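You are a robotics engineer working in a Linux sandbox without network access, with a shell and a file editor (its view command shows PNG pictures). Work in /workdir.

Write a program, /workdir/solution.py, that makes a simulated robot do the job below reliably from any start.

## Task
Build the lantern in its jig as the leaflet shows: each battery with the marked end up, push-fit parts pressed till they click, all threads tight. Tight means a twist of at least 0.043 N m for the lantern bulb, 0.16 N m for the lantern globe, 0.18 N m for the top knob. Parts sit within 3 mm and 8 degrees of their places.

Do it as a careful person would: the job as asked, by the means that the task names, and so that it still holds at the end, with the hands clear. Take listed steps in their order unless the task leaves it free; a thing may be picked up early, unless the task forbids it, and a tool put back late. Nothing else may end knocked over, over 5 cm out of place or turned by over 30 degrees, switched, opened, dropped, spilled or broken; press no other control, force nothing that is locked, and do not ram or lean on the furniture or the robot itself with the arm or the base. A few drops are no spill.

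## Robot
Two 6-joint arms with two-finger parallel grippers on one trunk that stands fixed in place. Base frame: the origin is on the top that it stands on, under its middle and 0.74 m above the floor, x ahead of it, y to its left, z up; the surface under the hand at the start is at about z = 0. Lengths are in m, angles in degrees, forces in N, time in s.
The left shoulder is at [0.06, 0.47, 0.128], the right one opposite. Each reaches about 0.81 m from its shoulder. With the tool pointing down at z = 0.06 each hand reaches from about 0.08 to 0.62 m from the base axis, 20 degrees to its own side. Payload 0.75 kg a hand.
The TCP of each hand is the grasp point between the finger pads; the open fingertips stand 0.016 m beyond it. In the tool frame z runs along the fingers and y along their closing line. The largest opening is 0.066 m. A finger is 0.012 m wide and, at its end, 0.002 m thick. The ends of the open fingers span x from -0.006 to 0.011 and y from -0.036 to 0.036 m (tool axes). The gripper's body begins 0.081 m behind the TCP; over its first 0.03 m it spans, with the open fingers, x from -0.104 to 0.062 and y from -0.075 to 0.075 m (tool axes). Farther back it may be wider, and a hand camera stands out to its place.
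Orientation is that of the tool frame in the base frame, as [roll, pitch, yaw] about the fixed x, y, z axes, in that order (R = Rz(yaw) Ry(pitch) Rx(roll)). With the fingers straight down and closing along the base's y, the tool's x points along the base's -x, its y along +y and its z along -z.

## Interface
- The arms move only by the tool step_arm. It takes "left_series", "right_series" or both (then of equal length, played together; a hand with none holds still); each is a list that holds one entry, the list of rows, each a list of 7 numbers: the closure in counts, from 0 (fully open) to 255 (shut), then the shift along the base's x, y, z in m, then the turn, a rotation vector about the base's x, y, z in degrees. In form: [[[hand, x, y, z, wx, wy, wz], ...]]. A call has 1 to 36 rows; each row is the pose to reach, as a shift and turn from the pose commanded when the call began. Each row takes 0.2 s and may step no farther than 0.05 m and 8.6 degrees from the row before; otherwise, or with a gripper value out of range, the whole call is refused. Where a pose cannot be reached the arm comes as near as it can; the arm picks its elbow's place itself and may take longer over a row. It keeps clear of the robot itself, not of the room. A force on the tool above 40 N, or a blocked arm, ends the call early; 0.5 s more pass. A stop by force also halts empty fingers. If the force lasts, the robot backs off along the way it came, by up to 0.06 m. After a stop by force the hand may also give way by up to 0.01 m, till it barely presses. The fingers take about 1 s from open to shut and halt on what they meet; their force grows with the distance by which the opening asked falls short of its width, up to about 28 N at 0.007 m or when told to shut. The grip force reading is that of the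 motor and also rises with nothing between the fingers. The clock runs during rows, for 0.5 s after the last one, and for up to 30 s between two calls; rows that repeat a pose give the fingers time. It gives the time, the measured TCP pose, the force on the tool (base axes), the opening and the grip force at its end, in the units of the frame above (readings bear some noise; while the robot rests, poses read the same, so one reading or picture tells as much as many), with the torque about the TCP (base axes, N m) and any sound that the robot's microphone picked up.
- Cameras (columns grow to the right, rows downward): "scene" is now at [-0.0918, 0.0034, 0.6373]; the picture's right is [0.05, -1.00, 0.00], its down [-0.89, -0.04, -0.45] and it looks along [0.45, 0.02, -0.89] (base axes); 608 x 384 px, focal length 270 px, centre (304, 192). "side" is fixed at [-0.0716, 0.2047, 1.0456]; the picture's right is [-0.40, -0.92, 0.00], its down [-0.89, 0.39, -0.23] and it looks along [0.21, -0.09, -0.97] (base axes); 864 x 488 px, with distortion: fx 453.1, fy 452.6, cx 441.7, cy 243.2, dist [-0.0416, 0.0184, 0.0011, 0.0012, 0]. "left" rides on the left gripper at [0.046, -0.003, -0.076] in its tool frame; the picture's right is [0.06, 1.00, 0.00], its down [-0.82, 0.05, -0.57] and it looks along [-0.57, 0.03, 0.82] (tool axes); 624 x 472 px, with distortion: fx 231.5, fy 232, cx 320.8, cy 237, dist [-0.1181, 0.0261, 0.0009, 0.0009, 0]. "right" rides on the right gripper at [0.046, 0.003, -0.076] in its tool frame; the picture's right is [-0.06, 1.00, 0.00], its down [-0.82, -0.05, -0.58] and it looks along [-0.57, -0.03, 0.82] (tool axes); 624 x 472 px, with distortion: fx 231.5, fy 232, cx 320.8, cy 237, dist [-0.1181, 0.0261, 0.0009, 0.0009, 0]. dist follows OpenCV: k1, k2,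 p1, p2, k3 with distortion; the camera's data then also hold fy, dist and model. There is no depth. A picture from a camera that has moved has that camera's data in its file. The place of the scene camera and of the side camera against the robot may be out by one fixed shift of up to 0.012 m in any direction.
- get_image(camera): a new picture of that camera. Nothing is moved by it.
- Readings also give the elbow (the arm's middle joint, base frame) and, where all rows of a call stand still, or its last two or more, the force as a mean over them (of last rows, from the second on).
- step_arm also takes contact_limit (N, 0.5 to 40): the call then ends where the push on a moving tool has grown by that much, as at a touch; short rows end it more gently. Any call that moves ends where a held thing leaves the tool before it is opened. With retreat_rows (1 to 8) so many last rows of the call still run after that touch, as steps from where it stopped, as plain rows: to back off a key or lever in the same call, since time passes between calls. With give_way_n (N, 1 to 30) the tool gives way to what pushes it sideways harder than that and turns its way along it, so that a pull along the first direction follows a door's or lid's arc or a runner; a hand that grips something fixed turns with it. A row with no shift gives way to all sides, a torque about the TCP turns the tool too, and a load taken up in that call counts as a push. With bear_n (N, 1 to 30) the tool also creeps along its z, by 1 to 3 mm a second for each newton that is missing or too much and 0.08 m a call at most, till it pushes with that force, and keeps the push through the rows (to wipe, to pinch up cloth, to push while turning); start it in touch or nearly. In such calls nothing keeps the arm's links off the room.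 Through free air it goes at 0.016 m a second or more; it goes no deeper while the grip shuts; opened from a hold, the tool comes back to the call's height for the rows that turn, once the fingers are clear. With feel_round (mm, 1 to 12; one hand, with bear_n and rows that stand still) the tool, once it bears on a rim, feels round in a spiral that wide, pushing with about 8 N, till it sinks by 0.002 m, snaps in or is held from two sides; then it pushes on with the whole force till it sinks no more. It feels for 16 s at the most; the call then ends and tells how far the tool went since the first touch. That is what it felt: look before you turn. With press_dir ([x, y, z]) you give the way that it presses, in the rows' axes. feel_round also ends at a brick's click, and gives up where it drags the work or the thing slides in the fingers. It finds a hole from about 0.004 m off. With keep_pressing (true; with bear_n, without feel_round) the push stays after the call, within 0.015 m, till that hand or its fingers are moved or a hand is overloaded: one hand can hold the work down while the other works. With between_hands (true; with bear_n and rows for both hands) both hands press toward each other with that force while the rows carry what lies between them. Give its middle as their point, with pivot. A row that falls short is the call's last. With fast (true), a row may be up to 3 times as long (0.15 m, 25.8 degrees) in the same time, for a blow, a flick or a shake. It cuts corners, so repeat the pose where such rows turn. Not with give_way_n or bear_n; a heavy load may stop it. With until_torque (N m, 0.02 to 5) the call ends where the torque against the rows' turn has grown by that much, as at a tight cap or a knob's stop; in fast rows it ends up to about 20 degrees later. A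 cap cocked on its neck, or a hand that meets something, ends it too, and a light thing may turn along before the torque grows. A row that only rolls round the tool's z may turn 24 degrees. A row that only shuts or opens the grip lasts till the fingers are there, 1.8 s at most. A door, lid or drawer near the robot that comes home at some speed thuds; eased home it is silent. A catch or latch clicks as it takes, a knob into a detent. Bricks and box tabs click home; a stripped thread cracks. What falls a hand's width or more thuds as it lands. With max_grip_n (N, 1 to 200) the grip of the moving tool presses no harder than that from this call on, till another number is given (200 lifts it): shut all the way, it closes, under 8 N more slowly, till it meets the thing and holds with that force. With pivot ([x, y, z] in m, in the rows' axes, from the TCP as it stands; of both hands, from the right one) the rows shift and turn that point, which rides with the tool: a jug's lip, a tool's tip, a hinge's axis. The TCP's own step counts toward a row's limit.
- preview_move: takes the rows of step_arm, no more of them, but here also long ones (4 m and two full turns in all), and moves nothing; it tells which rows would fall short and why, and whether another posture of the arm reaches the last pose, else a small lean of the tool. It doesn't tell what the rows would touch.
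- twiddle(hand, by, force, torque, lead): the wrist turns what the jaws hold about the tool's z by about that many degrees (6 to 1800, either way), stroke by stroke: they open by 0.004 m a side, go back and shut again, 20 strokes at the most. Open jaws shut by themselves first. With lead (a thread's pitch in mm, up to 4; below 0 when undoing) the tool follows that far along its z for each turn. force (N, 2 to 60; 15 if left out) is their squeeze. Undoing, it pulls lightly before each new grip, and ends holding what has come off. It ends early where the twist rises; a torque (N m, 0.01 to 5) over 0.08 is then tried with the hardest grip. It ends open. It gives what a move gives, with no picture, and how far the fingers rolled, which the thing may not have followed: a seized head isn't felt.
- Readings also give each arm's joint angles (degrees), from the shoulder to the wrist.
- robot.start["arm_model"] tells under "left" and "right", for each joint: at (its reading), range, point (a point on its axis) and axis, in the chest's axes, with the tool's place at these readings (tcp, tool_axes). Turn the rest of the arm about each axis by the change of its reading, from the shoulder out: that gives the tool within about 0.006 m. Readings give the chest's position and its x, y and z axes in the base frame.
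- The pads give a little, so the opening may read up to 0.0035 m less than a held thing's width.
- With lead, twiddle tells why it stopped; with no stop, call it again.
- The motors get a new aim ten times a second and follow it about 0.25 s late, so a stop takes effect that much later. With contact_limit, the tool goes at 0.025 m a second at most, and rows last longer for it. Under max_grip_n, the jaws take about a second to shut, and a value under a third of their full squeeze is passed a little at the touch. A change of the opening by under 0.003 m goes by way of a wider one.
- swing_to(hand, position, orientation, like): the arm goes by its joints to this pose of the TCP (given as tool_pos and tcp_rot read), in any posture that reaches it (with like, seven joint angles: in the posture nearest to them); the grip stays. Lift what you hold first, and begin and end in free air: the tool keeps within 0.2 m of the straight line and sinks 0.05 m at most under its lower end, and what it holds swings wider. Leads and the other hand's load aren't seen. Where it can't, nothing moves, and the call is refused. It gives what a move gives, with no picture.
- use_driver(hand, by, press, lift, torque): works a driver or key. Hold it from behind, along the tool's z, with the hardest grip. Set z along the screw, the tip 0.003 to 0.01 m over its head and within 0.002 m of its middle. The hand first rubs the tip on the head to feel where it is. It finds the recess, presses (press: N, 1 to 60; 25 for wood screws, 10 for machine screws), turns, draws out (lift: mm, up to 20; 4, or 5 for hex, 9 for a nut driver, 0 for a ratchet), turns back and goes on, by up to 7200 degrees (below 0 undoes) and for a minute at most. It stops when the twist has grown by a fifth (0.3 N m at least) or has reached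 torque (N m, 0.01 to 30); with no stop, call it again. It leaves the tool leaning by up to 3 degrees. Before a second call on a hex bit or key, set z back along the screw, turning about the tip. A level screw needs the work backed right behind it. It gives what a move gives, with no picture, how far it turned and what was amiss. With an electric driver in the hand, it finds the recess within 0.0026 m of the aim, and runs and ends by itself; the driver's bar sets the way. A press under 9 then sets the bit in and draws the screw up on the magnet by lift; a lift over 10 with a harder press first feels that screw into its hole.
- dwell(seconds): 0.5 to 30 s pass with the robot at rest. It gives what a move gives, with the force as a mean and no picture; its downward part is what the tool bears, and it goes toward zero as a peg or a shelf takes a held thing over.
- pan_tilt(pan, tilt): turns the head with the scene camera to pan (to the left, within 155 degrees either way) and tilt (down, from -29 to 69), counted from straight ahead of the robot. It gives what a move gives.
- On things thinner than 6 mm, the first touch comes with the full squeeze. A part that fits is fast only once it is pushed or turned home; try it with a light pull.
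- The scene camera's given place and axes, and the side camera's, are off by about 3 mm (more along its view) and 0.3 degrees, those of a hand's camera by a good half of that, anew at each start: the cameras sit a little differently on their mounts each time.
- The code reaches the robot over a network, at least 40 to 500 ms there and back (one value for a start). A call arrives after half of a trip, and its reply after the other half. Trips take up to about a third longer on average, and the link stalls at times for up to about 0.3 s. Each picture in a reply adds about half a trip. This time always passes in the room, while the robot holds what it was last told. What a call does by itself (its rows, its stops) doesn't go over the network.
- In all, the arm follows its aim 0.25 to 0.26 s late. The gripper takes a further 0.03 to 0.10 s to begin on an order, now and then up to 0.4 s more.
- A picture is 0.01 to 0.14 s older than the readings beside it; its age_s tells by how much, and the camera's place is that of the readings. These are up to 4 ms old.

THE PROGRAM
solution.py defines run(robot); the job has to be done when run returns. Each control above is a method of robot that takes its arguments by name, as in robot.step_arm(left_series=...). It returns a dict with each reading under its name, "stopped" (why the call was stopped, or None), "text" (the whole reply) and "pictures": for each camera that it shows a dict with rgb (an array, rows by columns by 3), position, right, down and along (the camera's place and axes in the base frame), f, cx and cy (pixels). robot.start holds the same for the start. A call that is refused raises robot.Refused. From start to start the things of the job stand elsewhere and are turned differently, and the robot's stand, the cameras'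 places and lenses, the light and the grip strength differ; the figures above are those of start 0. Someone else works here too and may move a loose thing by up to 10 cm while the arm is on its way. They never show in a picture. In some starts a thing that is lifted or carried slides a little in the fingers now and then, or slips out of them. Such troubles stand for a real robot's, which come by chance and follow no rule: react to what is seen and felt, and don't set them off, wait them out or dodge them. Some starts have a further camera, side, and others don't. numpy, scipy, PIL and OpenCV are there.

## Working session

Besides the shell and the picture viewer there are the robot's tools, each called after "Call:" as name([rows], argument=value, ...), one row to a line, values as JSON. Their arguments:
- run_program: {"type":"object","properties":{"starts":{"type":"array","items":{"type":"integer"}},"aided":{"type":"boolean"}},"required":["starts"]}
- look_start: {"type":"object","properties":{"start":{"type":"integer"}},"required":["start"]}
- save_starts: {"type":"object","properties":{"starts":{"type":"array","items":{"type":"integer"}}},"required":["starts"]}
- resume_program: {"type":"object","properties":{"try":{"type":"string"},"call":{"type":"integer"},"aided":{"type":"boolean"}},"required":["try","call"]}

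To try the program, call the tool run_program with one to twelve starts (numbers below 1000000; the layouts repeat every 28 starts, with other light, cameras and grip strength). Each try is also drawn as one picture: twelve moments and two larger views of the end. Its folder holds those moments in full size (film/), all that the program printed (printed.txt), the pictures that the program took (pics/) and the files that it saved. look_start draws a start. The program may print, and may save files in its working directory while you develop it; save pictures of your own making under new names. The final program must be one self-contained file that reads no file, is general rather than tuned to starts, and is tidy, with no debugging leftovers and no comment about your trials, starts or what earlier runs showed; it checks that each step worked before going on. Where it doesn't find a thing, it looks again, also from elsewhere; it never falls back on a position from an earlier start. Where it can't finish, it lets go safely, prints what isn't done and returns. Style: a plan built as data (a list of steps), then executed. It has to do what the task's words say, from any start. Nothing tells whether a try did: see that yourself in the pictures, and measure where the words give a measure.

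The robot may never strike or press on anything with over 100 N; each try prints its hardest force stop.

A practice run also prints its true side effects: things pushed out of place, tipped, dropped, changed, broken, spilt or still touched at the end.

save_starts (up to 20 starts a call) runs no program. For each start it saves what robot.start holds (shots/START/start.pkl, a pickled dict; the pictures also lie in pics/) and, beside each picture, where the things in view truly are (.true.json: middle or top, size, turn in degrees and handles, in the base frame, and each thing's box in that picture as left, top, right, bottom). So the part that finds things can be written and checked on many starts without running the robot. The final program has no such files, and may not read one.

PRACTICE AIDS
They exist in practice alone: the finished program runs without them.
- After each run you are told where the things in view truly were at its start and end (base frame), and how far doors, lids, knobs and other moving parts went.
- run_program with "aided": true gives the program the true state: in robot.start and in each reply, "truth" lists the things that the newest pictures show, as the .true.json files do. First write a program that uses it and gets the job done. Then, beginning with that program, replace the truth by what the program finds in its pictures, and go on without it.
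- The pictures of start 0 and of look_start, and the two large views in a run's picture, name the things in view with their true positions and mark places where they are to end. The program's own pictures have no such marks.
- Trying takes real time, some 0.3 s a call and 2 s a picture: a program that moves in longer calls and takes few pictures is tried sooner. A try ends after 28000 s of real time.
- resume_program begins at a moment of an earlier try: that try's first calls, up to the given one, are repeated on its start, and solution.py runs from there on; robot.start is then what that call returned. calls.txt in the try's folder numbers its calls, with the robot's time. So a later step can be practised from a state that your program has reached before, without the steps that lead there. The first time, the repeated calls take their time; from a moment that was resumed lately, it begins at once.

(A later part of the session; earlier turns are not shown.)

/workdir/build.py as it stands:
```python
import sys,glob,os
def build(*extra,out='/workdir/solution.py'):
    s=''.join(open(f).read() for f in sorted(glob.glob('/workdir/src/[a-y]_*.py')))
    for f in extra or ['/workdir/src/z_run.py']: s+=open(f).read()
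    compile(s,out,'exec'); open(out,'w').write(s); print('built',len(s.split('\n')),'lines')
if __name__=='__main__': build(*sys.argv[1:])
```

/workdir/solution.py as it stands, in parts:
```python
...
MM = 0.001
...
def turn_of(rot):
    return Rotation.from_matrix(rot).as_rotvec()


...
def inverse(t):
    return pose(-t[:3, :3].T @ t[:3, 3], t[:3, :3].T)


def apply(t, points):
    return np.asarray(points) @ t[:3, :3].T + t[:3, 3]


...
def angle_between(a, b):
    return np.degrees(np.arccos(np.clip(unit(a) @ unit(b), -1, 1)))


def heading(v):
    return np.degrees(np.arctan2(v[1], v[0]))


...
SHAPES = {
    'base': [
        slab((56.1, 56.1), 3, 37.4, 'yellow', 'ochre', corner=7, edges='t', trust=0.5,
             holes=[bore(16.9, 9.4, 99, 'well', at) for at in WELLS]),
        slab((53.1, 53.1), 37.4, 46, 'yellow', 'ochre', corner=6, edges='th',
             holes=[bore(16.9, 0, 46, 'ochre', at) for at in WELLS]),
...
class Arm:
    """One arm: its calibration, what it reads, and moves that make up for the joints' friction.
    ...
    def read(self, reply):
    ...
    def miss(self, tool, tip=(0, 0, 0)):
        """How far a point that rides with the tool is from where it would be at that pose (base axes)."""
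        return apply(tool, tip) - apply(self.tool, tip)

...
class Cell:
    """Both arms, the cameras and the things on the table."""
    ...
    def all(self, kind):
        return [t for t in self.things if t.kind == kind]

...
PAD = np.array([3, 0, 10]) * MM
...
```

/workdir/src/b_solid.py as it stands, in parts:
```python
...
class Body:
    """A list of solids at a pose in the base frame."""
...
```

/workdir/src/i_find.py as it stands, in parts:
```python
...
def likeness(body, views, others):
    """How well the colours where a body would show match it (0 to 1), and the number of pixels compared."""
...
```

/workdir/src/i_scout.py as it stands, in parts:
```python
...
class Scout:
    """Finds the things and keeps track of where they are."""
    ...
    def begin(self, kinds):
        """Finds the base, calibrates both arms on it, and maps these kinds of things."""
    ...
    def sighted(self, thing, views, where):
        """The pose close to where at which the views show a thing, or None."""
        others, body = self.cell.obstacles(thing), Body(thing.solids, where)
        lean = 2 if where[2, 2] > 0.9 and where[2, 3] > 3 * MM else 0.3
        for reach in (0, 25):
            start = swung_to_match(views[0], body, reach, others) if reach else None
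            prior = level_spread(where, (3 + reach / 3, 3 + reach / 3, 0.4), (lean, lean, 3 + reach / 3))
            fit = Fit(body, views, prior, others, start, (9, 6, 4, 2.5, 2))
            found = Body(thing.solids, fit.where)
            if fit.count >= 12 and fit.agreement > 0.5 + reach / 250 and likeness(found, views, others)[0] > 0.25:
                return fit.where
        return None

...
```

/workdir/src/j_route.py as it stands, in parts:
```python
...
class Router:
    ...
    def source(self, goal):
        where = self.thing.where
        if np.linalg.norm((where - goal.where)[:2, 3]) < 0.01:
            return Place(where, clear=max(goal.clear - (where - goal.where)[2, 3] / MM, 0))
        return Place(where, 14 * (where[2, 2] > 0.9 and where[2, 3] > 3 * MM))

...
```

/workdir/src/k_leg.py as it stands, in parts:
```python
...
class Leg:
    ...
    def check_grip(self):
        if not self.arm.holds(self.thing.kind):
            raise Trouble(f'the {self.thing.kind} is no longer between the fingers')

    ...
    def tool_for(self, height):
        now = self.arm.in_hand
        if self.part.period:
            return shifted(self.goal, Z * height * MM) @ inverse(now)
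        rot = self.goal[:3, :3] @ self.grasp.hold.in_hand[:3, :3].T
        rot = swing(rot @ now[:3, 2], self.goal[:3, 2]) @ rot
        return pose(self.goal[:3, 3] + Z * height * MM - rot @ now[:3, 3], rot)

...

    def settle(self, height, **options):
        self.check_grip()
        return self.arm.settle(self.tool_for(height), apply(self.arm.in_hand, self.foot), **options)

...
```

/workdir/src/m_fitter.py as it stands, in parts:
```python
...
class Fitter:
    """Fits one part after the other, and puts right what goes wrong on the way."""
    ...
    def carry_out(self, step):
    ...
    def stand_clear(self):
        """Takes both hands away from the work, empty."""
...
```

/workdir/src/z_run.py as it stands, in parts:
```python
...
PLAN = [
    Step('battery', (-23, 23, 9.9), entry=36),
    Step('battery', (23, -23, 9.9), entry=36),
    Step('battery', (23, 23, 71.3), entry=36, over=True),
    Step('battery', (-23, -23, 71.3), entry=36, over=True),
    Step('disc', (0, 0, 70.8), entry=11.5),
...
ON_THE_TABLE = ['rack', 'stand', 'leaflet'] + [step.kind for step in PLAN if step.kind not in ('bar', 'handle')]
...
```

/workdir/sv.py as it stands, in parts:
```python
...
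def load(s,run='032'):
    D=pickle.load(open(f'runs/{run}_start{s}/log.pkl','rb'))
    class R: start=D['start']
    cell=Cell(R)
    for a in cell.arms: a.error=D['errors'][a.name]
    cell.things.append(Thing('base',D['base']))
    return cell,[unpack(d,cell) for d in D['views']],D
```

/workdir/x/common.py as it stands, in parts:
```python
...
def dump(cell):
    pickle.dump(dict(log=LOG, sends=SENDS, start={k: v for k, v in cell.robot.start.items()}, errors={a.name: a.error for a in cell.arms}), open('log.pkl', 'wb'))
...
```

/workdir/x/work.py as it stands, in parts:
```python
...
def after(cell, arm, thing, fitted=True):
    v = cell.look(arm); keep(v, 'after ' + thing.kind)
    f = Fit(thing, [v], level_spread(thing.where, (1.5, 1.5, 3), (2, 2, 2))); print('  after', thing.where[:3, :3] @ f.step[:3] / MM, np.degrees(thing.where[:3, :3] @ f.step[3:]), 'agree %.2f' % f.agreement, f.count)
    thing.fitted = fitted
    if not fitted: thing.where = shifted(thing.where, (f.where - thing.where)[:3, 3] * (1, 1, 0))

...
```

```bash
cd /workdir && cat > x/log.py <<'EOF'


# ================================================================ dev harness
import pickle, time, io, os, glob, traceback, builtins
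np.set_printoptions(precision=1, suppress=True, linewidth=220)
DEV = dict(fitter=None, robot=None, step=0, log=None, fits=[], t0=time.time())
def note(*a):
    r = DEV['robot']
    if DEV['log'] is None: DEV['log'] = open('log.txt', 'w', buffering=1) if r and not getattr(r, 'offline', 0) else __import__('sys').stdout
    builtins.print('%4d' % (r.n if r else 0), *a, file=DEV['log'])
def print(*a):
    note('PRINT', *a); builtins.print(DEV['robot'].n if DEV['robot'] else '', *a)
class Proxy:
    def __init__(s, robot, n=0): s.robot, s.n, s.start, s.Refused, s.clock, s.truth = robot, n, robot.start, robot.Refused, 0, None
    def __getattr__(s, name):
        def call(**kw):
            r = getattr(s.robot, name)(**kw); s.n += 1; s.clock = r.get('clock', s.clock)
            if name != 'get_image':
                extra = [l for l in r['text'].split('\n') if l and not l.startswith(('clock', 'left_', 'right_', 'chest', 'head', 'left joints', 'right joints', 'stops so far'))]
                if extra: note('   >>', ' | '.join(extra)[:260])
            elif 'truth' in r:
                tr = r['truth']; s.truth = tr['things'] if isinstance(tr, dict) else tr
            return r
        return call
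class Pk(pickle.Pickler):
    def persistent_id(s, o):
        if isinstance(o, Proxy): return ('robot',)
        if isinstance(o, type) and globals().get(o.__name__) is o and o.__module__ not in ('collections', 'builtins'): return ('cls', o.__name__)
        if isinstance(o, Prism):
            for k, v in SHAPES.items():
                for i, x in enumerate(v):
                    if x is o: return ('solid', k, i)
class Unpk(pickle.Unpickler):
    def persistent_load(s, p):
        if p[0] == 'solid': return SHAPES[p[1]][min(p[2], len(SHAPES[p[1]]) - 1)]
        return DEV['robot'] if p[0] == 'robot' else globals()[p[1]]
def snapshot(name):
    if getattr(DEV['robot'], 'offline', 0): return
    os.makedirs('snap', exist_ok=True); r = DEV['robot']
    with open('snap/%s.pkl' % name, 'wb') as f: Pk(f).dump(dict(fitter=DEV['fitter'], n=r.n, step=DEV['step'], truth=r.truth, fits=DEV['fits']))
def restore(path):
    st = Unpk(open(path, 'rb')).load(); DEV.update(fitter=st['fitter'], step=st['step']); DEV['robot'].n = st['n']
    for t in st['fitter'].cell.things + st['fitter'].scout.missing:
        t.solids = list(SHAPES[t.kind]); t.__dict__.pop('extent', None)
    return st
def hook(cls, name, after=None, before=None):
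    f = getattr(cls, name)
    def g(self, *a, **k):
        pre = before(self, *a, **k) if before else None; c0 = time.process_time()
        out = f(self, *a, **k); DEV['cpu'] = time.process_time() - c0
        if after: after(self, out, pre, *a, **k)
        return out
    setattr(cls, name, g)
LAST = []
def _fit(self, out, pre, body, views, *a, **k):
    self.first = body.where.copy(); LAST.append(self); del LAST[:-12]
hook(Fit, '__init__', _fit)
def fs(f, rot=None):
    rot = f.first[:3, :3] if rot is None else rot
    return '%s%s a%.2f/%d' % (rot @ f.step[:3] / MM, np.degrees(rot @ f.step[3:]), f.agreement, f.count)
def clr(self, *a, **k): LAST.clear()
def xyz(w): return '%s t%.0f y%.0f' % (np.round(w[:3, 3] / MM), angle_between(w[:3, 2], Z), heading(w[:3, 0] if abs(w[2, 2]) > .7 else w[:3, 2]))
hook(Cell, 'look', lambda s, v, p, arm: snapshot('%04d' % DEV['robot'].n))
hook(Calibration, 'add', lambda s, ok, p, v: note('cal', v.arm.name, ok, fs(LAST[-1]), np.round(getattr(s, 'misfits', [0])[-1], 1)))
hook(Scout, 'calibrate', lambda s, o, p, b: note('errors', *[(np.degrees(a.error[:7]), a.error[7:10] / MM) for a in s.cell.arms], xyz(b.where)))
hook(Scout, 'look_at', lambda s, v, p, pt: note('look_at', pt / MM, v and v.arm.name))
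hook(Scout, 'best_pose', lambda s, w, p, kind, *a: note('best', kind, None if w is None else xyz(w), 'cpu %.0f' % DEV['cpu']))
hook(Scout, 'find_again', None, lambda s, things, near, *a, **k: note('FIND', [t.kind for t in things], near / MM))
hook(Scout, 'sighted', lambda s, w, p, t, *a: note(' sighted', t.kind, w is not None, *map(fs, LAST)), clr)
hook(Scout, 'displaced', lambda s, g, p, v: (g or LAST) and note(' displaced', [t.kind for t in g], *[xyz(f.first) + fs(f) for f in LAST]), clr)
hook(Scout, 'track_lantern', lambda s, w, p, v: note(' lantern', fs(LAST[-1]), 'seen', (w - s.cell.all('base')[0].where)[:3, 3] / MM))
hook(Fitter, 'choose', lambda s, o, p, st: note('LEG', o[0].kind, o[1].arm.name, 'hold', o[1].number, 'lean', o[1].hold.lean, 'cost %.1f' % o[1].cost, xyz(o[1].source.where), '->', 'SEAT' if o[1].last else xyz(o[1].target.where), 'cpu %.0f' % DEV['cpu']))
def _hold(s, v, p):
    d = inverse(s.grasp.hold.in_hand); rel = s.arm.in_hand @ d
    note(' hold', (apply(rel, PAD) - PAD) / MM, np.degrees(turn_of(rel[:3, :3])), 'SLID' * (s.anchor is not p), *['a%.2f/%d' % (f.agreement, f.count) for f in LAST], 'w %.1f' % (s.arm.width / MM))
hook(Leg, 'measure_hold', _hold, lambda s: (LAST.clear(), s.anchor)[1])
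def off(s): return (apply(s.arm.tool @ s.arm.in_hand, s.foot) - apply(s.goal, s.foot)) / MM
hook(Leg, 'align', lambda s, o, p, **k: note(' aligned', off(s), 'F', s.arm.force))
TRACE = []
_straight = Arm.straight
def straight(self, tool, pace=1.0, free=True):
    _straight(self, tool, pace, free)
    if not free: TRACE.append('%.1f:%.0fN' % (self.miss(tool)[2] / -MM, self.force[2]))
Arm.straight = straight
hook(Leg, 'lower', lambda s, o, p, *a: note(' lower', o, off(s), 'lags', *TRACE, s.arm.heard or ''), lambda s, *a: TRACE.clear())
hook(Fitter, 'confirm', lambda s, o, p, st: note(' confirm', o, fs(LAST[-1])))
hook(Fitter, 'press', lambda s, o, p, pt: note(' press', pt / MM))
TW = []
hook(Screwing, 'roll', lambda s, o, p, d: d > 0 and TW.append('%.0f:%.2f' % (d, o)))
def _tw(s, o, p): note(' screw', s.turned, o, 'idle %.3f' % np.median(s.idle), *TW); TW.clear()
hook(Screwing, 'run_down', _tw); hook(Screwing, 'pull_tight', _tw)
def _step(s, st):
    snapshot('step%02d' % DEV['step']); note('== STEP', DEV['step'], st.kind, 'clock %.0f real %.0f cpu %.0f' % (DEV['robot'].clock, time.time() - DEV['t0'], time.process_time()))
def _done(s, *a): DEV['step'] += 1
hook(Fitter, 'carry_out', _done, _step)
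RESUME, UNTIL = globals().get('RESUME'), globals().get('UNTIL', 99)
def run(robot):
    DEV['robot'] = robot = Proxy(robot)
    try:
        if RESUME:
            restore(glob.glob('/workdir/runs/%s/snap/%s.pkl' % RESUME)[0]); fitter = DEV['fitter']
            for a in fitter.cell.arms: c = a.command; a.read(robot.start)
        else:
            DEV['fitter'] = fitter = Fitter(Scout(Cell(robot)))
            fitter.scout.begin(ON_THE_TABLE); note('missing', [t.kind for t in fitter.scout.missing])
        for step in PLAN[DEV['step']:UNTIL]: fitter.carry_out(step)
    except Trouble as trouble:
        print('Stopped:', trouble)
    except Exception:
        note(traceback.format_exc()); builtins.print(traceback.format_exc()[-700:]); return
    snapshot('end'); fitter.stand_clear()
    print('steps done', DEV['step'], 'clock %.0f real %.0f cpu %.0f' % (robot.clock, time.time() - DEV['t0'], time.process_time()))
EOF
cat > mk.sh <<'EOF'
#!/bin/bash
# mk.sh [UNTIL] [RUN SNAP]  -> dev build
cd /workdir; echo > /tmp/opt.py
[ -n "$1" ] && echo "UNTIL = $1" >> /tmp/opt.py
[ -n "$2" ] && echo "RESUME = ('$2', '$3')" >> /tmp/opt.py
python3 build.py src/z_run.py /tmp/opt.py x/log.py
EOF
chmod +x mk.sh; ./mk.sh 4; python3 -c "import runpy; runpy.run_path('solution.py')"
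```

```text
built 2239 lines
```

Call:
run_program(starts=[1,2], aided=true)

```text
start 1: the program ran to its end; ended at 223 s after 86 calls; force stops 0; side effects: lt cell1 is still touched; picture: runs/033_start1/film.png
truly, at the start (base frame, m): large battery middle [0.159, 0.267, 0.031], turned -146.0 degrees; large battery middle [-0.013, 0.291, 0.031], turned 32.0 degrees; large battery middle [0.253, 0.245, 0.031], turned -98.0 degrees; large battery middle [0.221, 0.328, 0.031], turned 99.0 degrees; contact disc middle [0.35, 0.455, 0.008], turned 10.0 degrees; reflector cone middle [0.156, -0.162, 0.014], turned -8.0 degrees; diffuser tube middle [0.261, -0.243, 0.024], turned 19.0 degrees; globe gasket middle [0.429, 0.123, 0.004], turned 95.0 degrees; lantern hood middle [0.486, 0.415, 0.009], turned -173.0 degrees; sealing washer middle [0.142, -0.036, 0.004], turned 17.0 degrees; battery cover middle [0.362, 0.269, 0.045], turned 77.0 degrees; switch button middle [0.45, -0.252, 0.008], turned 126.0 degrees; lantern bulb middle [0.198, -0.002, 0.019], turned 124.0 degrees; lantern globe middle [0.136, 0.161, 0.062], turned 61.0 degrees; guard bar middle [0.356, -0.045, 0.058], turned -84.0 degrees; guard bar middle [0.36, -0.09, 0.058], turned -84.0 degrees
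truly, at the end (base frame, m): large battery middle [0.159, 0.267, 0.031], turned -146.0 degrees; large battery middle [0.271, 0.136, 0.086], turned 88.0 degrees; large battery middle [0.253, 0.245, 0.031], turned -98.0 degrees; large battery middle [0.221, 0.328, 0.031], turned 99.0 degrees; contact disc middle [0.35, 0.455, 0.008], turned 10.0 degrees; reflector cone middle [0.156, -0.162, 0.014], turned -8.0 degrees; diffuser tube middle [0.261, -0.243, 0.024], turned 19.0 degrees; globe gasket middle [0.429, 0.123, 0.004], turned 95.0 degrees; lantern hood middle [0.486, 0.415, 0.009], turned -173.0 degrees; sealing washer middle [0.142, -0.036, 0.004], turned 17.0 degrees; battery cover middle [0.362, 0.269, 0.045], turned 77.0 degrees; switch button middle [0.45, -0.252, 0.008], turned 126.0 degrees; lantern bulb middle [0.198, -0.002, 0.019], turned 124.0 degrees; lantern globe middle [0.136, 0.161, 0.062], turned 61.0 degrees; guard bar middle [0.356, -0.045, 0.058], turned -84.0 degrees; guard bar middle [0.36, -0.09, 0.058], turned -84.0 degrees
69.   0.] t0 y1 cpu 0
  51 best cone [ 157. -163.    0.] t0 y-2 cpu 1
  51 best button [ 451. -255.    0.] t0 y1 cpu 0
  51 best bulb [200.  -4.  -0.] t0 y-1 cpu 0
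  51 best tube [ 262. -244.    0.] t0 y2 cpu 0
  54 look_at [562. 125.   0.] left
  57 look_at [550. -79.   0.] right
  57 best rack None cpu 2
  60 look_at [562. 125.   0.] left
  63 look_at [550. -76.   0.] right
  66 look_at [562. 230.   0.] left
  66 best rack None cpu 2
  68 look_at [562. 122.   0.] left
  71 look_at [550. -76.   0.] right
  74 look_at [562. 224.   0.] left
  76 look_at [538.  26.   0.] left
  76 best rack None cpu 2
  76 missing ['rack']
  76 == STEP 0 battery clock 199 real 350 cpu 59
  76 LEG battery left hold 0 lean 0 cost 1.5 [-11. 289.   0.] t0 y-110 -> SEAT cpu 2
  78  sighted battery True [-0.8 -1.4 -0.3][-0.1 -0.2 -5.1] a0.94/82
  85  hold [ 0.6 -0.   0.9] [-0.2  0.2  0. ]  a0.79/68 a0.79/68 a0.79/68 w 31.5
  86 Traceback (most recent call last):
  File "solution.py", line 2232, in run
    for step in PLAN[DEV['step']:UNTIL]: fitter.carry_out(step)
                                         ~~~~~~~~~~~~~~~~^^^^^^
  File "solution.py", line 2176, in g
    out = f(self, *a, **k); DEV['cpu'] = time.process_time() - c0
  File "solution.py", line 1962, in carry_out
    if self.advance(step):
       ~~~~~~~~~~~~^^^^^^
  File "solution.py", line 1981, in advance
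    leg.insert(thread.mouth if thread else 0, step.snaps)
    ~~~~~~~~~~^^^^^^^^^^^^^^^^^^^^^^^^^^^^^^^^^^^^^^^^^^^
  File "solution.py", line 1831, in insert
    self.carry()
    ~~~~~~~~~~^^
  File "solution.py", line 1780, in carry
    self.settle(place.clear + 8, across=1.5 * MM, height=3 * MM)
    ~~~~~~~~~~~^^^^^^^^^^^^^^^^^^^^^^^^^^^^^^^^^^^^^^^^^^^^^^^^^
TypeError: Leg.settle() got multiple values for argument 'height'

~~~~~~~~~~~~~~~^^^^^^
  File "solution.py", line 2176, in g
    out = f(self, *a, **k); DEV['cpu'] = time.process_time() - c0
  File "solution.py", line 1962, in carry_out
    if self.advance(step):
       ~~~~~~~~~~~~^^^^^^
  File "solution.py", line 1981, in advance
    leg.insert(thread.mouth if thread else 0, step.snaps)
    ~~~~~~~~~~^^^^^^^^^^^^^^^^^^^^^^^^^^^^^^^^^^^^^^^^^^^
  File "solution.py", line 1831, in insert
    self.carry()
    ~~~~~~~~~~^^
  File "solution.py", line 1780, in carry
    self.settle(place.clear + 8, across=1.5 * MM, height=3 * MM)
    ~~~~~~~~~~~^^^^^^^^^^^^^^^^^^^^^^^^^^^^^^^^^^^^^^^^^^^^^^^^^
TypeError: Leg.settle() got multiple values for argument 'height'

start 2: the program ran to its end; ended at 241 s after 97 calls; force stops 0; side effects: lt cell1 is still touched; picture: runs/033_start2/film.png
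truly, at the start (base frame, m): large battery middle [0.253, -0.043, 0.031], turned -126.0 degrees; large battery middle [0.244, 0.324, 0.031], turned 152.0 degrees; large battery middle [0.471, 0.042, 0.031], turned -5.0 degrees; large battery middle [0.497, 0.392, 0.031], turned 76.0 degrees; contact disc middle [0.225, 0.452, 0.008], turned 5.0 degrees; reflector cone middle [0.483, -0.185, 0.014], turned -145.0 degrees; diffuser tube middle [0.307, -0.127, 0.024], turned -1.0 degrees; globe gasket middle [0.185, 0.217, 0.004], turned 59.0 degrees; lantern hood middle [0.368, 0.437, 0.009], turned -76.0 degrees; sealing washer middle [0.19, -0.254, 0.004], turned 66.0 degrees; battery cover middle [0.358, 0.266, 0.045], turned -83.0 degrees; switch button middle [0.224, 0.044, 0.008], turned -9.0 degrees; lantern bulb middle [0.17, 0.149, 0.019], turned 68.0 degrees; lantern globe middle [0.093, -0.041, 0.062], turned 177.0 degrees; guard bar middle [0.398, -0.047, 0.058], turned -100.0 degrees; guard bar middle [0.39, -0.091, 0.058], turned -100.0 degrees
truly, at the end (base frame, m): large battery middle [0.253, -0.043, 0.031], turned -126.0 degrees; large battery middle [0.321, 0.139, 0.087], turned 137.0 degrees; large battery middle [0.471, 0.042, 0.031], turned -5.0 degrees; large battery middle [0.497, 0.392, 0.031], turned 76.0 degrees; contact disc middle [0.225, 0.452, 0.008], turned 5.0 degrees; reflector cone middle [0.483, -0.185, 0.014], turned -145.0 degrees; diffuser tube middle [0.307, -0.127, 0.024], turned -1.0 degrees; globe gasket middle [0.185, 0.217, 0.004], turned 59.0 degrees; lantern hood middle [0.368, 0.437, 0.009], turned -76.0 degrees; sealing washer middle [0.19, -0.254, 0.004], turned 66.0 degrees; battery cover middle [0.358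, 0.266, 0.045], turned -83.0 degrees; switch button middle [0.224, 0.044, 0.008], turned -9.0 degrees; lantern bulb middle [0.17, 0.149, 0.019], turned 68.0 degrees; lantern globe middle [0.093, -0.041, 0.062], turned 177.0 degrees; guard bar middle [0.398, -0.047, 0.058], turned -100.0 degrees; guard bar middle [0.39, -0.091, 0.058], turned -100.0 degrees
be None cpu 1
  70 look_at [574. 161.   0.] left
  73 look_at [571. -67.   0.] right
  76 look_at [574. 266.   0.] left
  79 look_at [   4. -142.    0.] right
  79 best tube None cpu 1
  79 missing ['tube']
  79 == STEP 0 battery clock 202 real 368 cpu 61
  79 LEG battery left hold 0 lean 0 cost 1.5 [242. 323.  -0.] t0 y-43 -> SEAT cpu 4
  82  sighted battery False [ 0.  -1.   0.1][-0.1  0.  -0.1] a0.98/82 [ 0.2 -1.3 -0. ][-0.1  0.  -2.5] a0.95/83
  82  displaced [] [242. 323.  -0.] t0 y-43[ 0.1 -1.   0.5][-0.2 -0.  -0. ] a0.98/82
  82 FIND ['battery'] [242.3 322.9  -0.2]
  85 look_at [241. 254.   0.] left
  87 look_at [157. 374.   0.] left
  87 best battery [242. 322.   0.] t0 y-0 cpu 2
  87 LEG battery left hold 0 lean 0 cost 1.5 [242. 322.   0.] t0 y-45 -> SEAT cpu 1
  89  sighted battery True [ 0.2 -0.3 -0.1][-0.   0.1 -0. ] a1.00/81
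  96  hold [-0.1  0.3 -0.4] [ 0.1 -0.2 -0.1]  a0.99/72 w 31.6
  97 Traceback (most recent call last):
  File "solution.py", line 2232, in run
    for step in PLAN[DEV['step']:UNTIL]: fitter.carry_out(step)
                                         ~~~~~~~~~~~~~~~~^^^^^^
  File "solution.py", line 2176, in g
    out = f(self, *a, **k); DEV['cpu'] = time.process_time() - c0
  File "solution.py", line 1962, in carry_out
    if self.advance(step):
       ~~~~~~~~~~~~^^^^^^
  File "solution.py", line 1981, in advance
    leg.insert(thread.mouth if thread else 0, step.snaps)
    ~~~~~~~~~~^^^^^^^^^^^^^^^^^^^^^^^^^^^^^^^^^^^^^^^^^^^
  File "solution.py", line 1831, in insert
    self.carry()
    ~~~~~~~~~~^^
  File "solution.py", line 1780, in carry
    self.settle(place.clear + 8, across=1.5 * MM, height=3 * MM)
    ~~~~~~~~~~~^^^^^^^^^^^^^^^^^^^^^^^^^^^^^^^^^^^^^^^^^^^^^^^^^
TypeError: Leg.settle() got multiple values for argument 'height'

~~~~~~~~~~~~~~~^^^^^^
  File "solution.py", line 2176, in g
    out = f(self, *a, **k); DEV['cpu'] = time.process_time() - c0
  File "solution.py", line 1962, in carry_out
    if self.advance(step):
       ~~~~~~~~~~~~^^^^^^
  File "solution.py", line 1981, in advance
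    leg.insert(thread.mouth if thread else 0, step.snaps)
    ~~~~~~~~~~^^^^^^^^^^^^^^^^^^^^^^^^^^^^^^^^^^^^^^^^^^^
  File "solution.py", line 1831, in insert
    self.carry()
    ~~~~~~~~~~^^
  File "solution.py", line 1780, in carry
    self.settle(place.clear + 8, across=1.5 * MM, height=3 * MM)
    ~~~~~~~~~~~^^^^^^^^^^^^^^^^^^^^^^^^^^^^^^^^^^^^^^^^^^^^^^^^^
TypeError: Leg.settle() got multiple values for argument 'height'
```

```bash
cd /workdir && python3 - <<'EOF'
p='src/k_leg.py'; s=open(p).read()
s=s.replace('''    def settle(self, height, **options):
        self.check_grip()
        return self.arm.settle(self.tool_for(height), apply(self.arm.in_hand, self.foot), **options)''','''    def settle(self, level, **tolerances):
        self.check_grip()
        return self.arm.settle(self.tool_for(level), apply(self.arm.in_hand, self.foot), **tolerances)''')
open(p,'w').write(s)
p='src/i_scout.py'; s=open(p).read()
s=s.replace('''            found = Body(thing.solids, fit.where)
            if fit.count >= 12 and fit.agreement > 0.5 + reach / 250 and likeness(found, views, others)[0] > 0.25:
''','''            needed = 0.5 if likeness(Body(thing.solids, fit.where), views, others)[0] > 0.25 else 0.7
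            if fit.count >= 12 and fit.agreement > needed + reach / 250:
''')
open(p,'w').write(s)
p='x/log.py'; s=open(p).read()
s=s.replace("class Proxy:\n","class Proxy:\n    offline = 0\n").replace("builtins.print(traceback.format_exc()[-700:])","builtins.print(traceback.format_exc()[-300:])")
open(p,'w').write(s)
EOF
./mk.sh 6; grep -v "best\|look_at" runs/033_start1/printed.txt | head -22 | cut -c1-170; grep look_at runs/033_start1/printed.txt | cut -c1-50 | tr '\n' ' '; cat runs/033_start1/calls.txt | awk '{printf "%s ", $2}'
```

```text
built 2240 lines
   4 cal left True [ 7.4 -5.1  1.2][ 1.7 -2.8 -0.3] a0.97/373 0.9
   6 cal left True [ 2.5 -4.4  5.3][-0.5  0.  -0.4] a0.94/282 0.2
   8 cal left True [-0.8  4.  -3.6][0.8 0.2 0.1] a0.89/272 0.2
  10 cal left True [ 1.2 -1.2  1.3][0.1 0.1 0. ] a0.97/266 0.5
  12 cal left True [-0.6 -0.4 -0.1][ 0.1 -0.1  0.1] a0.90/283 0.3
  14 cal left True [-0.5  0.3 -1. ][ 0.1  0.1 -0. ] a0.95/263 0.4
  16 cal left True [0.1 0.3 0. ][ 0.1 -0.  -0. ] a0.89/271 0.3
  18 cal left True [0.6 0.2 0.9][ 0.1 -0.  -0.1] a0.97/277 0.8
  21 cal right True [ 9.1  6.4 -4.4][-1.  -2.2  1.9] a0.95/252 1.0
  23 cal right True [ 1.9 -5.9 -7.3][-1.2  0.2 -0.5] a0.88/252 0.1
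  25 cal right True [-2.8 -1.3 -1. ][-0.3 -0.2 -0.1] a0.88/268 0.3
  27 cal right True [-0.7  0.2 -0.4][-0.1  0.   0.1] a0.88/272 0.3
  29 cal right True [-3.   0.1  1.4][-0.1 -0.2 -0. ] a0.95/334 0.6
  31 cal right True [ 1.3 -0.4 -0.3][ 0. -0. -0.] a0.87/284 0.8
  33 cal right True [-0.3  0.  -0.3][-0.1 -0.  -0.1] a0.94/273 0.5
  35 cal right True [0.  0.2 0.1][-0.1  0.  -0. ] a0.92/269 0.2
  35 errors (array([-1. , -0.4, -0.1,  2.4, -0.3, -0.3,  0.1]), array([ 1.2, -0.4,  0.5])) (array([-1. , -0.3,  0.1,  2. ,  0.5,  1.1,  0. ]), array([-0.2, -1.9, -2.5])) 
  76 missing ['rack']
  76 == STEP 0 battery clock 199 real 350 cpu 59
  76 LEG battery left hold 0 lean 0 cost 1.5 [-11. 289.   0.] t0 y-110 -> SEAT cpu 2
  78  sighted battery True [-0.8 -1.4 -0.3][-0.1 -0.2 -5.1] a0.94/82
  85  hold [ 0.6 -0.   0.9] [-0.2  0.2  0. ]  a0.79/68 a0.79/68 a0.79/68 w 31.5
  37 look_at [ 520. -229.    0.] right   39 look_at [  40. -274.    0.] right   42 look_at [520. 497.   0.] left   44 look_at [262. 512.   0.] left   46 look_at [ 19. 299.   0.] left   49 look_at [ 250. -259.    0.] right   51 look_at [ 559. -106.    0.] right   54 look_at [562. 125.   0.] left   57 look_at [550. -79.   0.] right   60 look_at [562. 125.   0.] left   63 look_at [550. -76.   0.] right   66 look_at [562. 230.   0.] left   68 look_at [562. 122.   0.] left   71 look_at [550. -76.   0.] right   74 look_at [562. 224.   0.] left   76 look_at [538.  26.   0.] left 0.2 2.5 5.2 5.3 8.7 8.9 14.2 14.4 19.1 19.3 24.8 25.0 28.3 28.5 32.5 32.6 35.2 35.3 39.3 43.4 43.6 47.5 47.7 53.0 53.2 55.4 55.5 60.6 60.8 65.2 65.4 68.5 68.6 71.8 71.9 78.7 78.8 82.9 83.1 87.3 89.4 89.6 92.4 92.5 96.9 97.0 101.5 104.2 104.3 107.2 107.3 135.2 138.3 138.4 141.9 144.8 145.0 155.3 158.4 158.6 162.1 165.2 165.3 168.5 172.3 172.4 184.6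 184.8 188.2 191.1 191.3 194.5 197.0 197.2 199.4 199.5 211.1 211.2 212.8 213.8 215.1 216.2 217.5 218.8 219.0 222.8 
```

Call:
run_program(starts=[1,2,3,4])

```text
start 1: the program ran to its end; ended at 710 s after 373 calls; force stops 1, the hardest at 40 N; side effects: none; picture: runs/034_start1/film.png
truly, at the start (base frame, m): large battery middle [0.159, 0.267, 0.031], turned -146.0 degrees; large battery middle [-0.013, 0.291, 0.031], turned 32.0 degrees; large battery middle [0.253, 0.245, 0.031], turned -98.0 degrees; large battery middle [0.221, 0.328, 0.031], turned 99.0 degrees; contact disc middle [0.35, 0.455, 0.008], turned 10.0 degrees; reflector cone middle [0.156, -0.162, 0.014], turned -8.0 degrees; diffuser tube middle [0.261, -0.243, 0.024], turned 19.0 degrees; globe gasket middle [0.429, 0.123, 0.004], turned 95.0 degrees; lantern hood middle [0.486, 0.415, 0.009], turned -173.0 degrees; sealing washer middle [0.142, -0.036, 0.004], turned 17.0 degrees; battery cover middle [0.362, 0.269, 0.045], turned 77.0 degrees; switch button middle [0.45, -0.252, 0.008], turned 126.0 degrees; lantern bulb middle [0.198, -0.002, 0.019], turned 124.0 degrees; lantern globe middle [0.136, 0.161, 0.062], turned 61.0 degrees; guard bar middle [0.356, -0.045, 0.058], turned -84.0 degrees; guard bar middle [0.36, -0.09, 0.058], turned -84.0 degrees
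truly, at the end (base frame, m): large battery middle [0.159, 0.267, 0.031], turned -146.0 degrees; large battery middle [0.271, 0.139, 0.041], turned 88.0 degrees; large battery middle [0.318, 0.092, 0.041], turned -107.0 degrees; large battery middle [0.265, -0.068, 0.016], turned 44.0 degrees; contact disc middle [0.35, 0.455, 0.008], turned 10.0 degrees; reflector cone middle [0.156, -0.162, 0.014], turned -8.0 degrees; diffuser tube middle [0.261, -0.243, 0.024], turned 19.0 degrees; globe gasket middle [0.429, 0.123, 0.004], turned 95.0 degrees; lantern hood middle [0.486, 0.415, 0.009], turned -173.0 degrees; sealing washer middle [0.142, -0.036, 0.004], turned 17.0 degrees; battery cover middle [0.362, 0.269, 0.045], turned 77.0 degrees; switch button middle [0.45, -0.252, 0.008], turned 126.0 degrees; lantern bulb middle [0.198, -0.002, 0.019], turned 124.0 degrees; lantern globe middle [0.136, 0.161, 0.062], turned 61.0 degrees; guard bar middle [0.338, -0.032, 0.058], turned -84.0 degrees; guard bar middle [0.337, -0.071, 0.058], turned -88.0 degrees
151 battery: the right arm was stopped: stopped in row 22 (right hand): the force on the tool passed its limit at 40 N (the readings are from after the stop); the commanded pose is now the measured one
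371 Stopped: the battery could not be fitted
373 steps done 2 clock 710 real 1296 cpu 240

start 2: the program ran to its end; ended at 606 s after 337 calls; force stops 0; side effects: none; picture: runs/034_start2/film.png
truly, at the start (base frame, m): large battery middle [0.253, -0.043, 0.031], turned -126.0 degrees; large battery middle [0.244, 0.324, 0.031], turned 152.0 degrees; large battery middle [0.471, 0.042, 0.031], turned -5.0 degrees; large battery middle [0.497, 0.392, 0.031], turned 76.0 degrees; contact disc middle [0.225, 0.452, 0.008], turned 5.0 degrees; reflector cone middle [0.483, -0.185, 0.014], turned -145.0 degrees; diffuser tube middle [0.307, -0.127, 0.024], turned -1.0 degrees; globe gasket middle [0.185, 0.217, 0.004], turned 59.0 degrees; lantern hood middle [0.368, 0.437, 0.009], turned -76.0 degrees; sealing washer middle [0.19, -0.254, 0.004], turned 66.0 degrees; battery cover middle [0.358, 0.266, 0.045], turned -83.0 degrees; switch button middle [0.224, 0.044, 0.008], turned -9.0 degrees; lantern bulb middle [0.17, 0.149, 0.019], turned 68.0 degrees; lantern globe middle [0.093, -0.041, 0.062], turned 177.0 degrees; guard bar middle [0.398, -0.047, 0.058], turned -100.0 degrees; guard bar middle [0.39, -0.091, 0.058], turned -100.0 degrees
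truly, at the end (base frame, m): large battery middle [0.367, 0.139, 0.041], turned -102.0 degrees; large battery middle [0.322, 0.138, 0.041], turned 134.0 degrees; large battery middle [0.322, 0.093, 0.041], turned -84.0 degrees; large battery middle [0.367, 0.093, 0.041], turned 41.0 degrees; contact disc middle [0.344, 0.116, 0.079], turned -89.0 degrees; reflector cone middle [0.483, -0.185, 0.014], turned -145.0 degrees; diffuser tube middle [0.307, -0.127, 0.024], turned -1.0 degrees; globe gasket middle [0.185, 0.217, 0.004], turned 59.0 degrees; lantern hood middle [0.368, 0.437, 0.009], turned -76.0 degrees; sealing washer middle [0.19, -0.254, 0.004], turned 66.0 degrees; battery cover middle [0.345, 0.115, 0.084], turned -90.0 degrees; switch button middle [0.224, 0.044, 0.008], turned -9.0 degrees; lantern bulb middle [0.17, 0.149, 0.019], turned 68.0 degrees; lantern globe middle [0.093, -0.041, 0.062], turned 177.0 degrees; guard bar middle [0.398, -0.047, 0.058], turned -100.0 degrees; guard bar middle [0.39, -0.091, 0.058], turned -100.0 degrees
162 battery: the left arm was stopped: out of reach
170 battery: the left arm was stopped: out of reach
177 battery: the left arm was stopped: out of reach
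247 battery: the left arm was stopped: out of reach
255 battery: the left arm was stopped: out of reach
263 battery: the left arm was stopped: out of reach
337 steps done 6 clock 606 real 1066 cpu 149

start 3: the program ran to its end; ended at 682 s after 271 calls; force stops 0; side effects: none; picture: runs/034_start3/film.png
truly, at the start (base frame, m): large battery middle [0.21, 0.232, 0.031], turned -51.0 degrees; large battery middle [0.182, 0.416, 0.031], turned -66.0 degrees; large battery middle [0.405, 0.185, 0.031], turned 161.0 degrees; large battery middle [0.18, 0.297, 0.031], turned -101.0 degrees; contact disc middle [0.1, 0.121, 0.008], turned 175.0 degrees; reflector cone middle [0.42, 0.106, 0.014], turned -31.0 degrees; diffuser tube middle [0.283, -0.305, 0.024], turned -80.0 degrees; globe gasket middle [0.264, -0.065, 0.004], turned 55.0 degrees; lantern hood middle [0.493, 0.43, 0.009], turned -31.0 degrees; sealing washer middle [0.1, 0.023, 0.004], turned -91.0 degrees; battery cover middle [0.304, 0.339, 0.045], turned -91.0 degrees; switch button middle [0.327, -0.249, 0.008], turned -11.0 degrees; lantern bulb middle [0.455, 0.027, 0.019], turned -134.0 degrees; lantern globe middle [0.157, -0.125, 0.062], turned -90.0 degrees; guard bar middle [0.376, -0.063, 0.058], turned -91.0 degrees; guard bar middle [0.376, -0.108, 0.058], turned -91.0 degrees
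truly, at the end (base frame, m): large battery middle [0.272, 0.139, 0.041], turned -54.0 degrees; large battery middle [0.318, 0.138, 0.041], turned 52.0 degrees; large battery middle [0.319, 0.092, 0.041], turned 147.0 degrees; large battery middle [0.18, 0.297, 0.031], turned -101.0 degrees; contact disc middle [0.1, 0.121, 0.008], turned 175.0 degrees; reflector cone middle [0.42, 0.106, 0.014], turned -31.0 degrees; diffuser tube middle [0.283, -0.305, 0.024], turned -80.0 degrees; globe gasket middle [0.264, -0.065, 0.004], turned 55.0 degrees; lantern hood middle [0.493, 0.43, 0.009], turned -31.0 degrees; sealing washer middle [0.1, 0.023, 0.004], turned -91.0 degrees; battery cover middle [0.304, 0.339, 0.045], turned -91.0 degrees; switch button middle [0.327, -0.249, 0.008], turned -11.0 degrees; lantern bulb middle [0.455, 0.027, 0.019], turned -134.0 degrees; lantern globe middle [0.157, -0.125, 0.062], turned -90.0 degrees; guard bar middle [0.376, -0.063, 0.058], turned -91.0 degrees; guard bar middle [0.376, -0.108, 0.058], turned -91.0 degrees
106 battery: the left arm was stopped: out of reach
109 battery: the left arm was stopped: out of reach
112 battery: the left arm was stopped: out of reach
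117 battery: the left arm was stopped: out of reach
120 battery: the left arm was stopped: out of reach
123 battery: the left arm was stopped: out of reach
128 battery: the left arm was stopped: out of reach
131 battery: the left arm was stopped: out of reach
134 battery: the left arm was stopped: out of reach
137 battery: the left arm was stopped: out of reach
142 battery: the left arm was stopped: out of reach
270 Stopped: the battery could not be fitted
271 steps done 2 clock 682 real 1198 cpu 250

start 4: the program ran to its end; ended at 445 s after 270 calls; force stops 0; side effects: none; picture: runs/034_start4/film.png
truly, at the start (base frame, m): large battery middle [0.195, 0.134, 0.031], turned -16.0 degrees; large battery middle [0.192, 0.229, 0.031], turned -29.0 degrees; large battery middle [0.323, 0.246, 0.031], turned -49.0 degrees; large battery middle [0.201, 0.302, 0.031], turned -66.0 degrees; contact disc middle [0.256, 0.452, 0.008], turned 26.0 degrees; reflector cone middle [0.49, 0.096, 0.014], turned 44.0 degrees; diffuser tube middle [0.43, -0.271, 0.024], turned 99.0 degrees; globe gasket middle [0.151, -0.031, 0.004], turned 143.0 degrees; lantern hood middle [0.432, 0.409, 0.009], turned 175.0 degrees; sealing washer middle [0.155, -0.153, 0.004], turned 136.0 degrees; battery cover middle [0.424, 0.261, 0.045], turned -88.0 degrees; switch button middle [0.58, -0.214, 0.008], turned 71.0 degrees; lantern bulb middle [0.234, -0.084, 0.009], turned 100.0 degrees; lantern globe middle [0.336, -0.072, 0.062], turned 54.0 degrees; guard bar middle [0.423, -0.065, 0.058], turned -89.0 degrees; guard bar middle [0.424, -0.11, 0.058], turned -89.0 degrees
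truly, at the end (base frame, m): large battery middle [0.369, 0.092, 0.041], turned 8.0 degrees; large battery middle [0.322, 0.092, 0.041], turned 159.0 degrees; large battery middle [0.322, 0.139, 0.041], turned -50.0 degrees; large battery middle [0.369, 0.138, 0.041], turned -124.0 degrees; contact disc middle [0.345, 0.116, 0.079], turned -64.0 degrees; reflector cone middle [0.49, 0.096, 0.014], turned 44.0 degrees; diffuser tube middle [0.43, -0.271, 0.024], turned 99.0 degrees; globe gasket middle [0.151, -0.031, 0.004], turned 143.0 degrees; lantern hood middle [0.432, 0.409, 0.009], turned 175.0 degrees; sealing washer middle [0.155, -0.153, 0.004], turned 136.0 degrees; battery cover middle [0.345, 0.116, 0.084], turned -90.0 degrees; switch button middle [0.58, -0.214, 0.008], turned 71.0 degrees; lantern bulb middle [0.234, -0.084, 0.009], turned 100.0 degrees; lantern globe middle [0.336, -0.072, 0.062], turned 54.0 degrees; guard bar middle [0.423, -0.065, 0.058], turned -89.0 degrees; guard bar middle [0.424, -0.11, 0.058], turned -89.0 degrees
270 steps done 6 clock 445 real 843 cpu 117
```

```bash
cd /workdir; cat > lg.sh <<'EOF'
#!/bin/bash
# lg.sh RUN_start from to [width]
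awk -v a=${2:-0} -v b=${3:-99999} '$1+0>=a && $1+0<=b' /workdir/runs/$1*/log.txt | grep -v "^ *[0-9]* cal " | sed 's/  */ /g; s/\[ /[/g; s/ \]/]/g; s/\. / /g; s/\.\]/]/g; s/-0 /0 /g' | cut -c1-${4:-170}
EOF
chmod +x lg.sh; ./lg.sh 034_start4 30 | grep -v look_at
```

```text
 35 errors (array([-0.1, 0.2, 0.1, -3.3, 2.3, 1.3, 0.3]), array([-0.6, -0.5, -0.4])) (array([-0.7, -0.3, 0.6, 4.9, -1.9, -2.2, 0.1]), array([0.5, -1.7, -5.4])) [343 123 -
 55 best rack [424 -102 -0] t0 y2 cpu 2
 55 best stand [490 -58 -1] t0 y4 cpu 2
 55 best disc [248 457 0] t0 y6 cpu 0
 55 best cover [421 269 -2] t0 y3 cpu 2
 55 best hood [425 417 -1] t0 y86 cpu 1
 55 best leaflet None cpu 0
 55 best battery [193 138 -0] t1 y7 cpu 0
 55 best battery [319 253 -0] t0 y2 cpu 0
 55 best battery [189 233 -0] t0 y-6 cpu 0
 55 best battery [196 307 -0] t0 y1 cpu 0
 55 best gasket [151 -27 -0] t0 y0 cpu 0
 55 best globe [337 -66 -0] t0 y-6 cpu 0
 55 best washer [156 -148 -0] t0 y-12 cpu 0
 55 best knob [217 -229 -0] t0 y3 cpu 0
 55 best cone [488 105 -0] t0 y0 cpu 1
 55 best button [581 -203 -0] t0 y-14 cpu 0
 55 best bulb None cpu 1
 55 best tube [432 -262 -0] t0 y-2 cpu 0
 57 best leaflet None cpu 0
 57 best bulb None cpu 1
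 59 best leaflet [542 121 -0] t26 y1 cpu 1
 59 best bulb None cpu 0
 64 best bulb None cpu 0
 64 missing ['bulb']
 64 == STEP 0 battery clock 166 real 329 cpu 56
 64 LEG battery left hold 0 lean 0 cost 1.5 [319 253 -0] t0 y-43 -> SEAT cpu 3
 66 sighted battery True [0.3 -0.7 -0.4][-0.4 0.1 -0.1] a0.97/80
 74 hold [0.2 -0.6 1.1] [0.5 0.2 0.1] a1.00/57 w 31.7
 77 hold [0.2 -0.6 1.1] [0.4 0.3 0.1] a0.79/63 a0.81/63 a0.79/63 w 31.7
 77 lantern [-0.6 0.1 0][0 0 0.4] a0.90/100 seen [-0.2 -0.2 1]
 81 aligned [-0.2 -0.6 37.8] F [5.6 -6.4 -2]
 86 lower True [0.2 0.1 -1.7] lags 0.7:3N 0.9:2N 1.2:1N 0.7:-0N 0.5:2N 
 89 lantern [0 0.3 0][0 0 -0.4] a0.94/202 seen [0.2 -0.3 0.5]
 89 confirm True [0.8 -0.1 -2.2][-0.7 -0.6 -0] a0.98/51
 89 == STEP 1 battery clock 196 real 381 cpu 60
 89 LEG battery left hold 0 lean 0 cost 1.5 [193 138 -0] t1 y-68 -> SEAT cpu 2
 91 sighted battery True [0 -0.3 -0.3][0 0.1 -0.2] a0.97/80
 91 displaced [] [189 233 -0] t0 y-6[-0.3 -0.6 0][-0.4 -0.1 0] a0.57/31
 102 hold [-0.7 -0.6 -0.3] [0.5 0.5 0.1] a0.85/62 a0.85/62 a0.85/62 w 31.7
 104 hold [-0.8 -0.6 0] [0.5 0.6 0.1] a0.68/62 a0.69/62 a0.69/62 w 31.7
 104 lantern [0.1 0.1 0][0 0 -0.1] a0.83/311 seen [0.1 -0.6 0.6]
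 109 aligned [-0.5 0.3 38.6] F [1.5 -3.1 -4.2]
 115 lower True [0.8 -0.9 -0.4] lags 0.9:1N 1.5:2N 1.3:2N 2.5:3N 2.4:0N 2.6:0N 
 118 lantern [0 0.3 0][0 0 -0] a0.86/334 seen [0.1 -0.3 0.7]
 118 confirm True [0.8 -0.2 -2.1][0.1 -0.1 -0] a1.00/56
 118 == STEP 2 battery clock 224 real 432 cpu 63
 118 LEG battery left hold 7 lean -38 cost 6.1 [196 307 -0] t0 y-59 -> [131 160 16] t90 y180 cpu 21
 120 sighted battery True [-0.3 -0.3 -0.4][0 -0.1 2.7] a1.00/74
 128 hold [-1.8 -0.4 3.6] [-0.5 1.7 -0.5] a0.99/61 w 31.7
 130 hold [-0.1 -1.4 -0.1] [-0.4 0.5 -0.3] a0.48/32 a0.34/24 a0.26/23 w 31.7
 133 aligned [0.2 1.2 1.8] F [-2.5 -5.4 -4]
 135 lower True [-0.5 -0.8 -0.2] lags 1.0:1N 3.0:7N 
 138 sighted battery True [1.5 -0.1 -0.1][0 0.2 -0.9] a0.95/84
 138 LEG battery left hold 16 lean -38 cost 3.6 [132 160 16] t90 y179 -> [100 160 61] t180 y-60 cpu 9
 141 sighted battery True [-2.4 -0.1 -0.1][0 -0.1 -0] a0.71/81
 149 hold [-0.8 -0.7 1.7] [0.2 0.8 0.1] a0.66/71 a0.66/66 a0.60/69 w 31.7
 151 hold [-0.3 -0.8 0.5] [-0.2 0.7 -0.2] a0.97/69 w 31.7
 152 aligned [-0.2 1.6 2.4] F [2.2 -7.4 -4]
 154 lower True [-0.3 0 -0.7] lags -0.2:-0N 1.9:4N 
 157 sighted battery True [0.4 -0.8 0.3][0.2 -0.2 0] a1.00/72
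 157 displaced [] [100 159 62] t180 y-60[0.1 0 0.6][0.7 -1.1 -0] a1.00/72
 157 LEG battery left hold 9 lean 0 cost 1.6 [100 159 62] t180 y-75 -> SEAT cpu 1
 159 sighted battery True [-0.2 1 -0.3][-0.6 -0.1 -0.4] a0.88/80
 159 displaced [] [100 160 61] t179 y-75[0 0.1 0.1][-0.7 -0.1 -0] a0.92/81
 165 hold [-1.1 -0.7 1.6] [0.2 0.1 -0.1] a0.91/67 w 31.7
 169 hold [-0.9 -0.7 1.4] [0.1 0 -0.2] a0.69/67 a0.65/64 a0.67/64 w 31.7
 169 lantern [0.5 0.4 0][0 0 0.1] a0.64/93 seen [0 -0.2 1.1]
 175 aligned [-0.5 -0.3 39.8] F [-0.1 0.9 -4.7]
 181 lower True [-1.5 -0.2 -2] lags -1.0:0N 0.1:2N 0.0:2N 0.4:-1N 2.0:2N 1.0:11N 
 184 lantern [0.4 0.3 0][0 0 -0.1] a0.75/207 seen [0 -0.3 1.5]
 184 confirm True [1 0 2.4][5.5 -1.4 -0] a0.75/37
 184 == STEP 3 battery clock 332 real 633 cpu 98
 184 LEG battery left hold 7 lean -38 cost 5.2 [189 233 -0] t0 y-81 -> [151 290 16] t90 y180 cpu 12
 186 sighted battery True [-0.9 -0.4 -0.3][0.1 -0.2 2.7] a0.93/80
 194 hold [-1.4 -0.6 3.8] [-0.1 1.9 -0.1] a0.98/63 w 32.0
 196 hold [2.4 0.6 8.1] [-0.1 4.8 -0.2] SLID a0.57/45 a0.64/59 a0.69/71 w 31.7
 198 aligned [-0.1 -1.2 2.9] F [2.6 4.2 0.5]
 200 lower True [0.7 0.3 -1.2] lags 1.1:2N 0.8:1N 
 203 sighted battery True [-1.8 1.2 -0.2][0 0.2 -1.7] a0.89/81
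 203 LEG battery left hold 12 lean 45 cost 2.7 [149 291 16] t90 y178 -> SEAT cpu 1
 205 sighted battery True [-3.1 -0.3 -0.7][0 -0.3 -0.3] a0.70/83
 213 hold [0.6 -1 0.2] [-0.7 -2 0.8] a0.74/73 a0.48/75 a0.54/68 w 31.7
 217 hold [0.4 -0.8 0.1] [-0.2 -1.2 0.3] a0.92/65 w 31.7
 217 lantern [0 -0.1 -0][0 0 0.2] a0.61/219 seen [-0.2 -0.3 -0.5]
 218 aligned [-0.5 0.3 37.8] F [-1.7 7 -1]
 223 lower True [0.9 -0.4 0.1] lags 0.9:3N 1.2:1N 0.7:1N 1.0:0N 2.2:7N 
 226 lantern [-0.1 -0.1 0][0 0 -0.6] a0.58/301 seen [0.2 -0.8 -0.2]
 226 confirm True [-0.4 -0.2 1.7][-4.4 1 -0] a0.59/31
 226 == STEP 4 disc clock 394 real 743 cpu 113
 226 LEG disc left hold 0 lean 0 cost 1.2 [248 457 0] t0 y-9 -> SEAT cpu 1
 228 sighted disc True [0.1 0 -0.2][0 0.1 -4.5] a0.93/247
 234 hold [-1.2 -0.7 2.5] [-0.1 -0.2 0.4] a0.85/179 w 22.4
 237 hold [-1.3 -0.7 2.4] [-0.1 -0.2 0.4] a0.91/179 w 22.4
 237 lantern [0.2 0 0][0 0 1.1] a0.77/115 seen [0.3 -0.1 0.3]
 238 aligned [-0.3 -0.3 14.1] F [5.8 -6 -0.1]
 242 lower True [-1.5 -0.7 -0.5] lags -0.9:2N 0.7:2N 0.5:3N 2.5:11N 
 245 lantern [0 -0.1 0][0 0 0.2] a0.73/146 seen [0.1 0.3 0.2]
 245 confirm True [-0.7 -0.9 -0.5][-0.1 0 -0] a1.00/207
 245 == STEP 5 cover clock 416 real 787 cpu 115
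 245 LEG cover left hold 99 lean 0 cost 1.0 [421 269 -2] t0 y3 -> SEAT cpu 1
 247 sighted cover True [-1.1 0.5 -0.3][-0.1 0.1 -0.1] a0.93/603
 255 hold [1.1 -0.7 0.5] [0.3 0.5 -0.1] a0.92/476 w 51.5
 257 hold [1 -0.8 0.6] [0.3 0.6 -0.1] a0.90/467 w 51.5
 260 hold [1.1 -0.8 0.5] [0.3 0.5 -0.1] a0.91/484 w 51.5
 260 lantern [0 0 0][0 0 0] a0.00/0 seen [0 0 0]
 263 aligned [0.3 -0.1 11.1] F [0.9 -1.4 -4]
 266 >> heard: snap
 266 lower True [-0.3 -1.4 0.5] lags 1.2:4N 2.1:2N 1.0:4N {'snap'}
 269 lantern [0 0 0][0 0 0] a0.00/0 seen [0 0 0]
 269 confirm True [0.1 -0.8 -0.4][0 0 -0.4] a0.93/585
 270 PRINT steps done 6 clock 445 real 843 cpu 117
```

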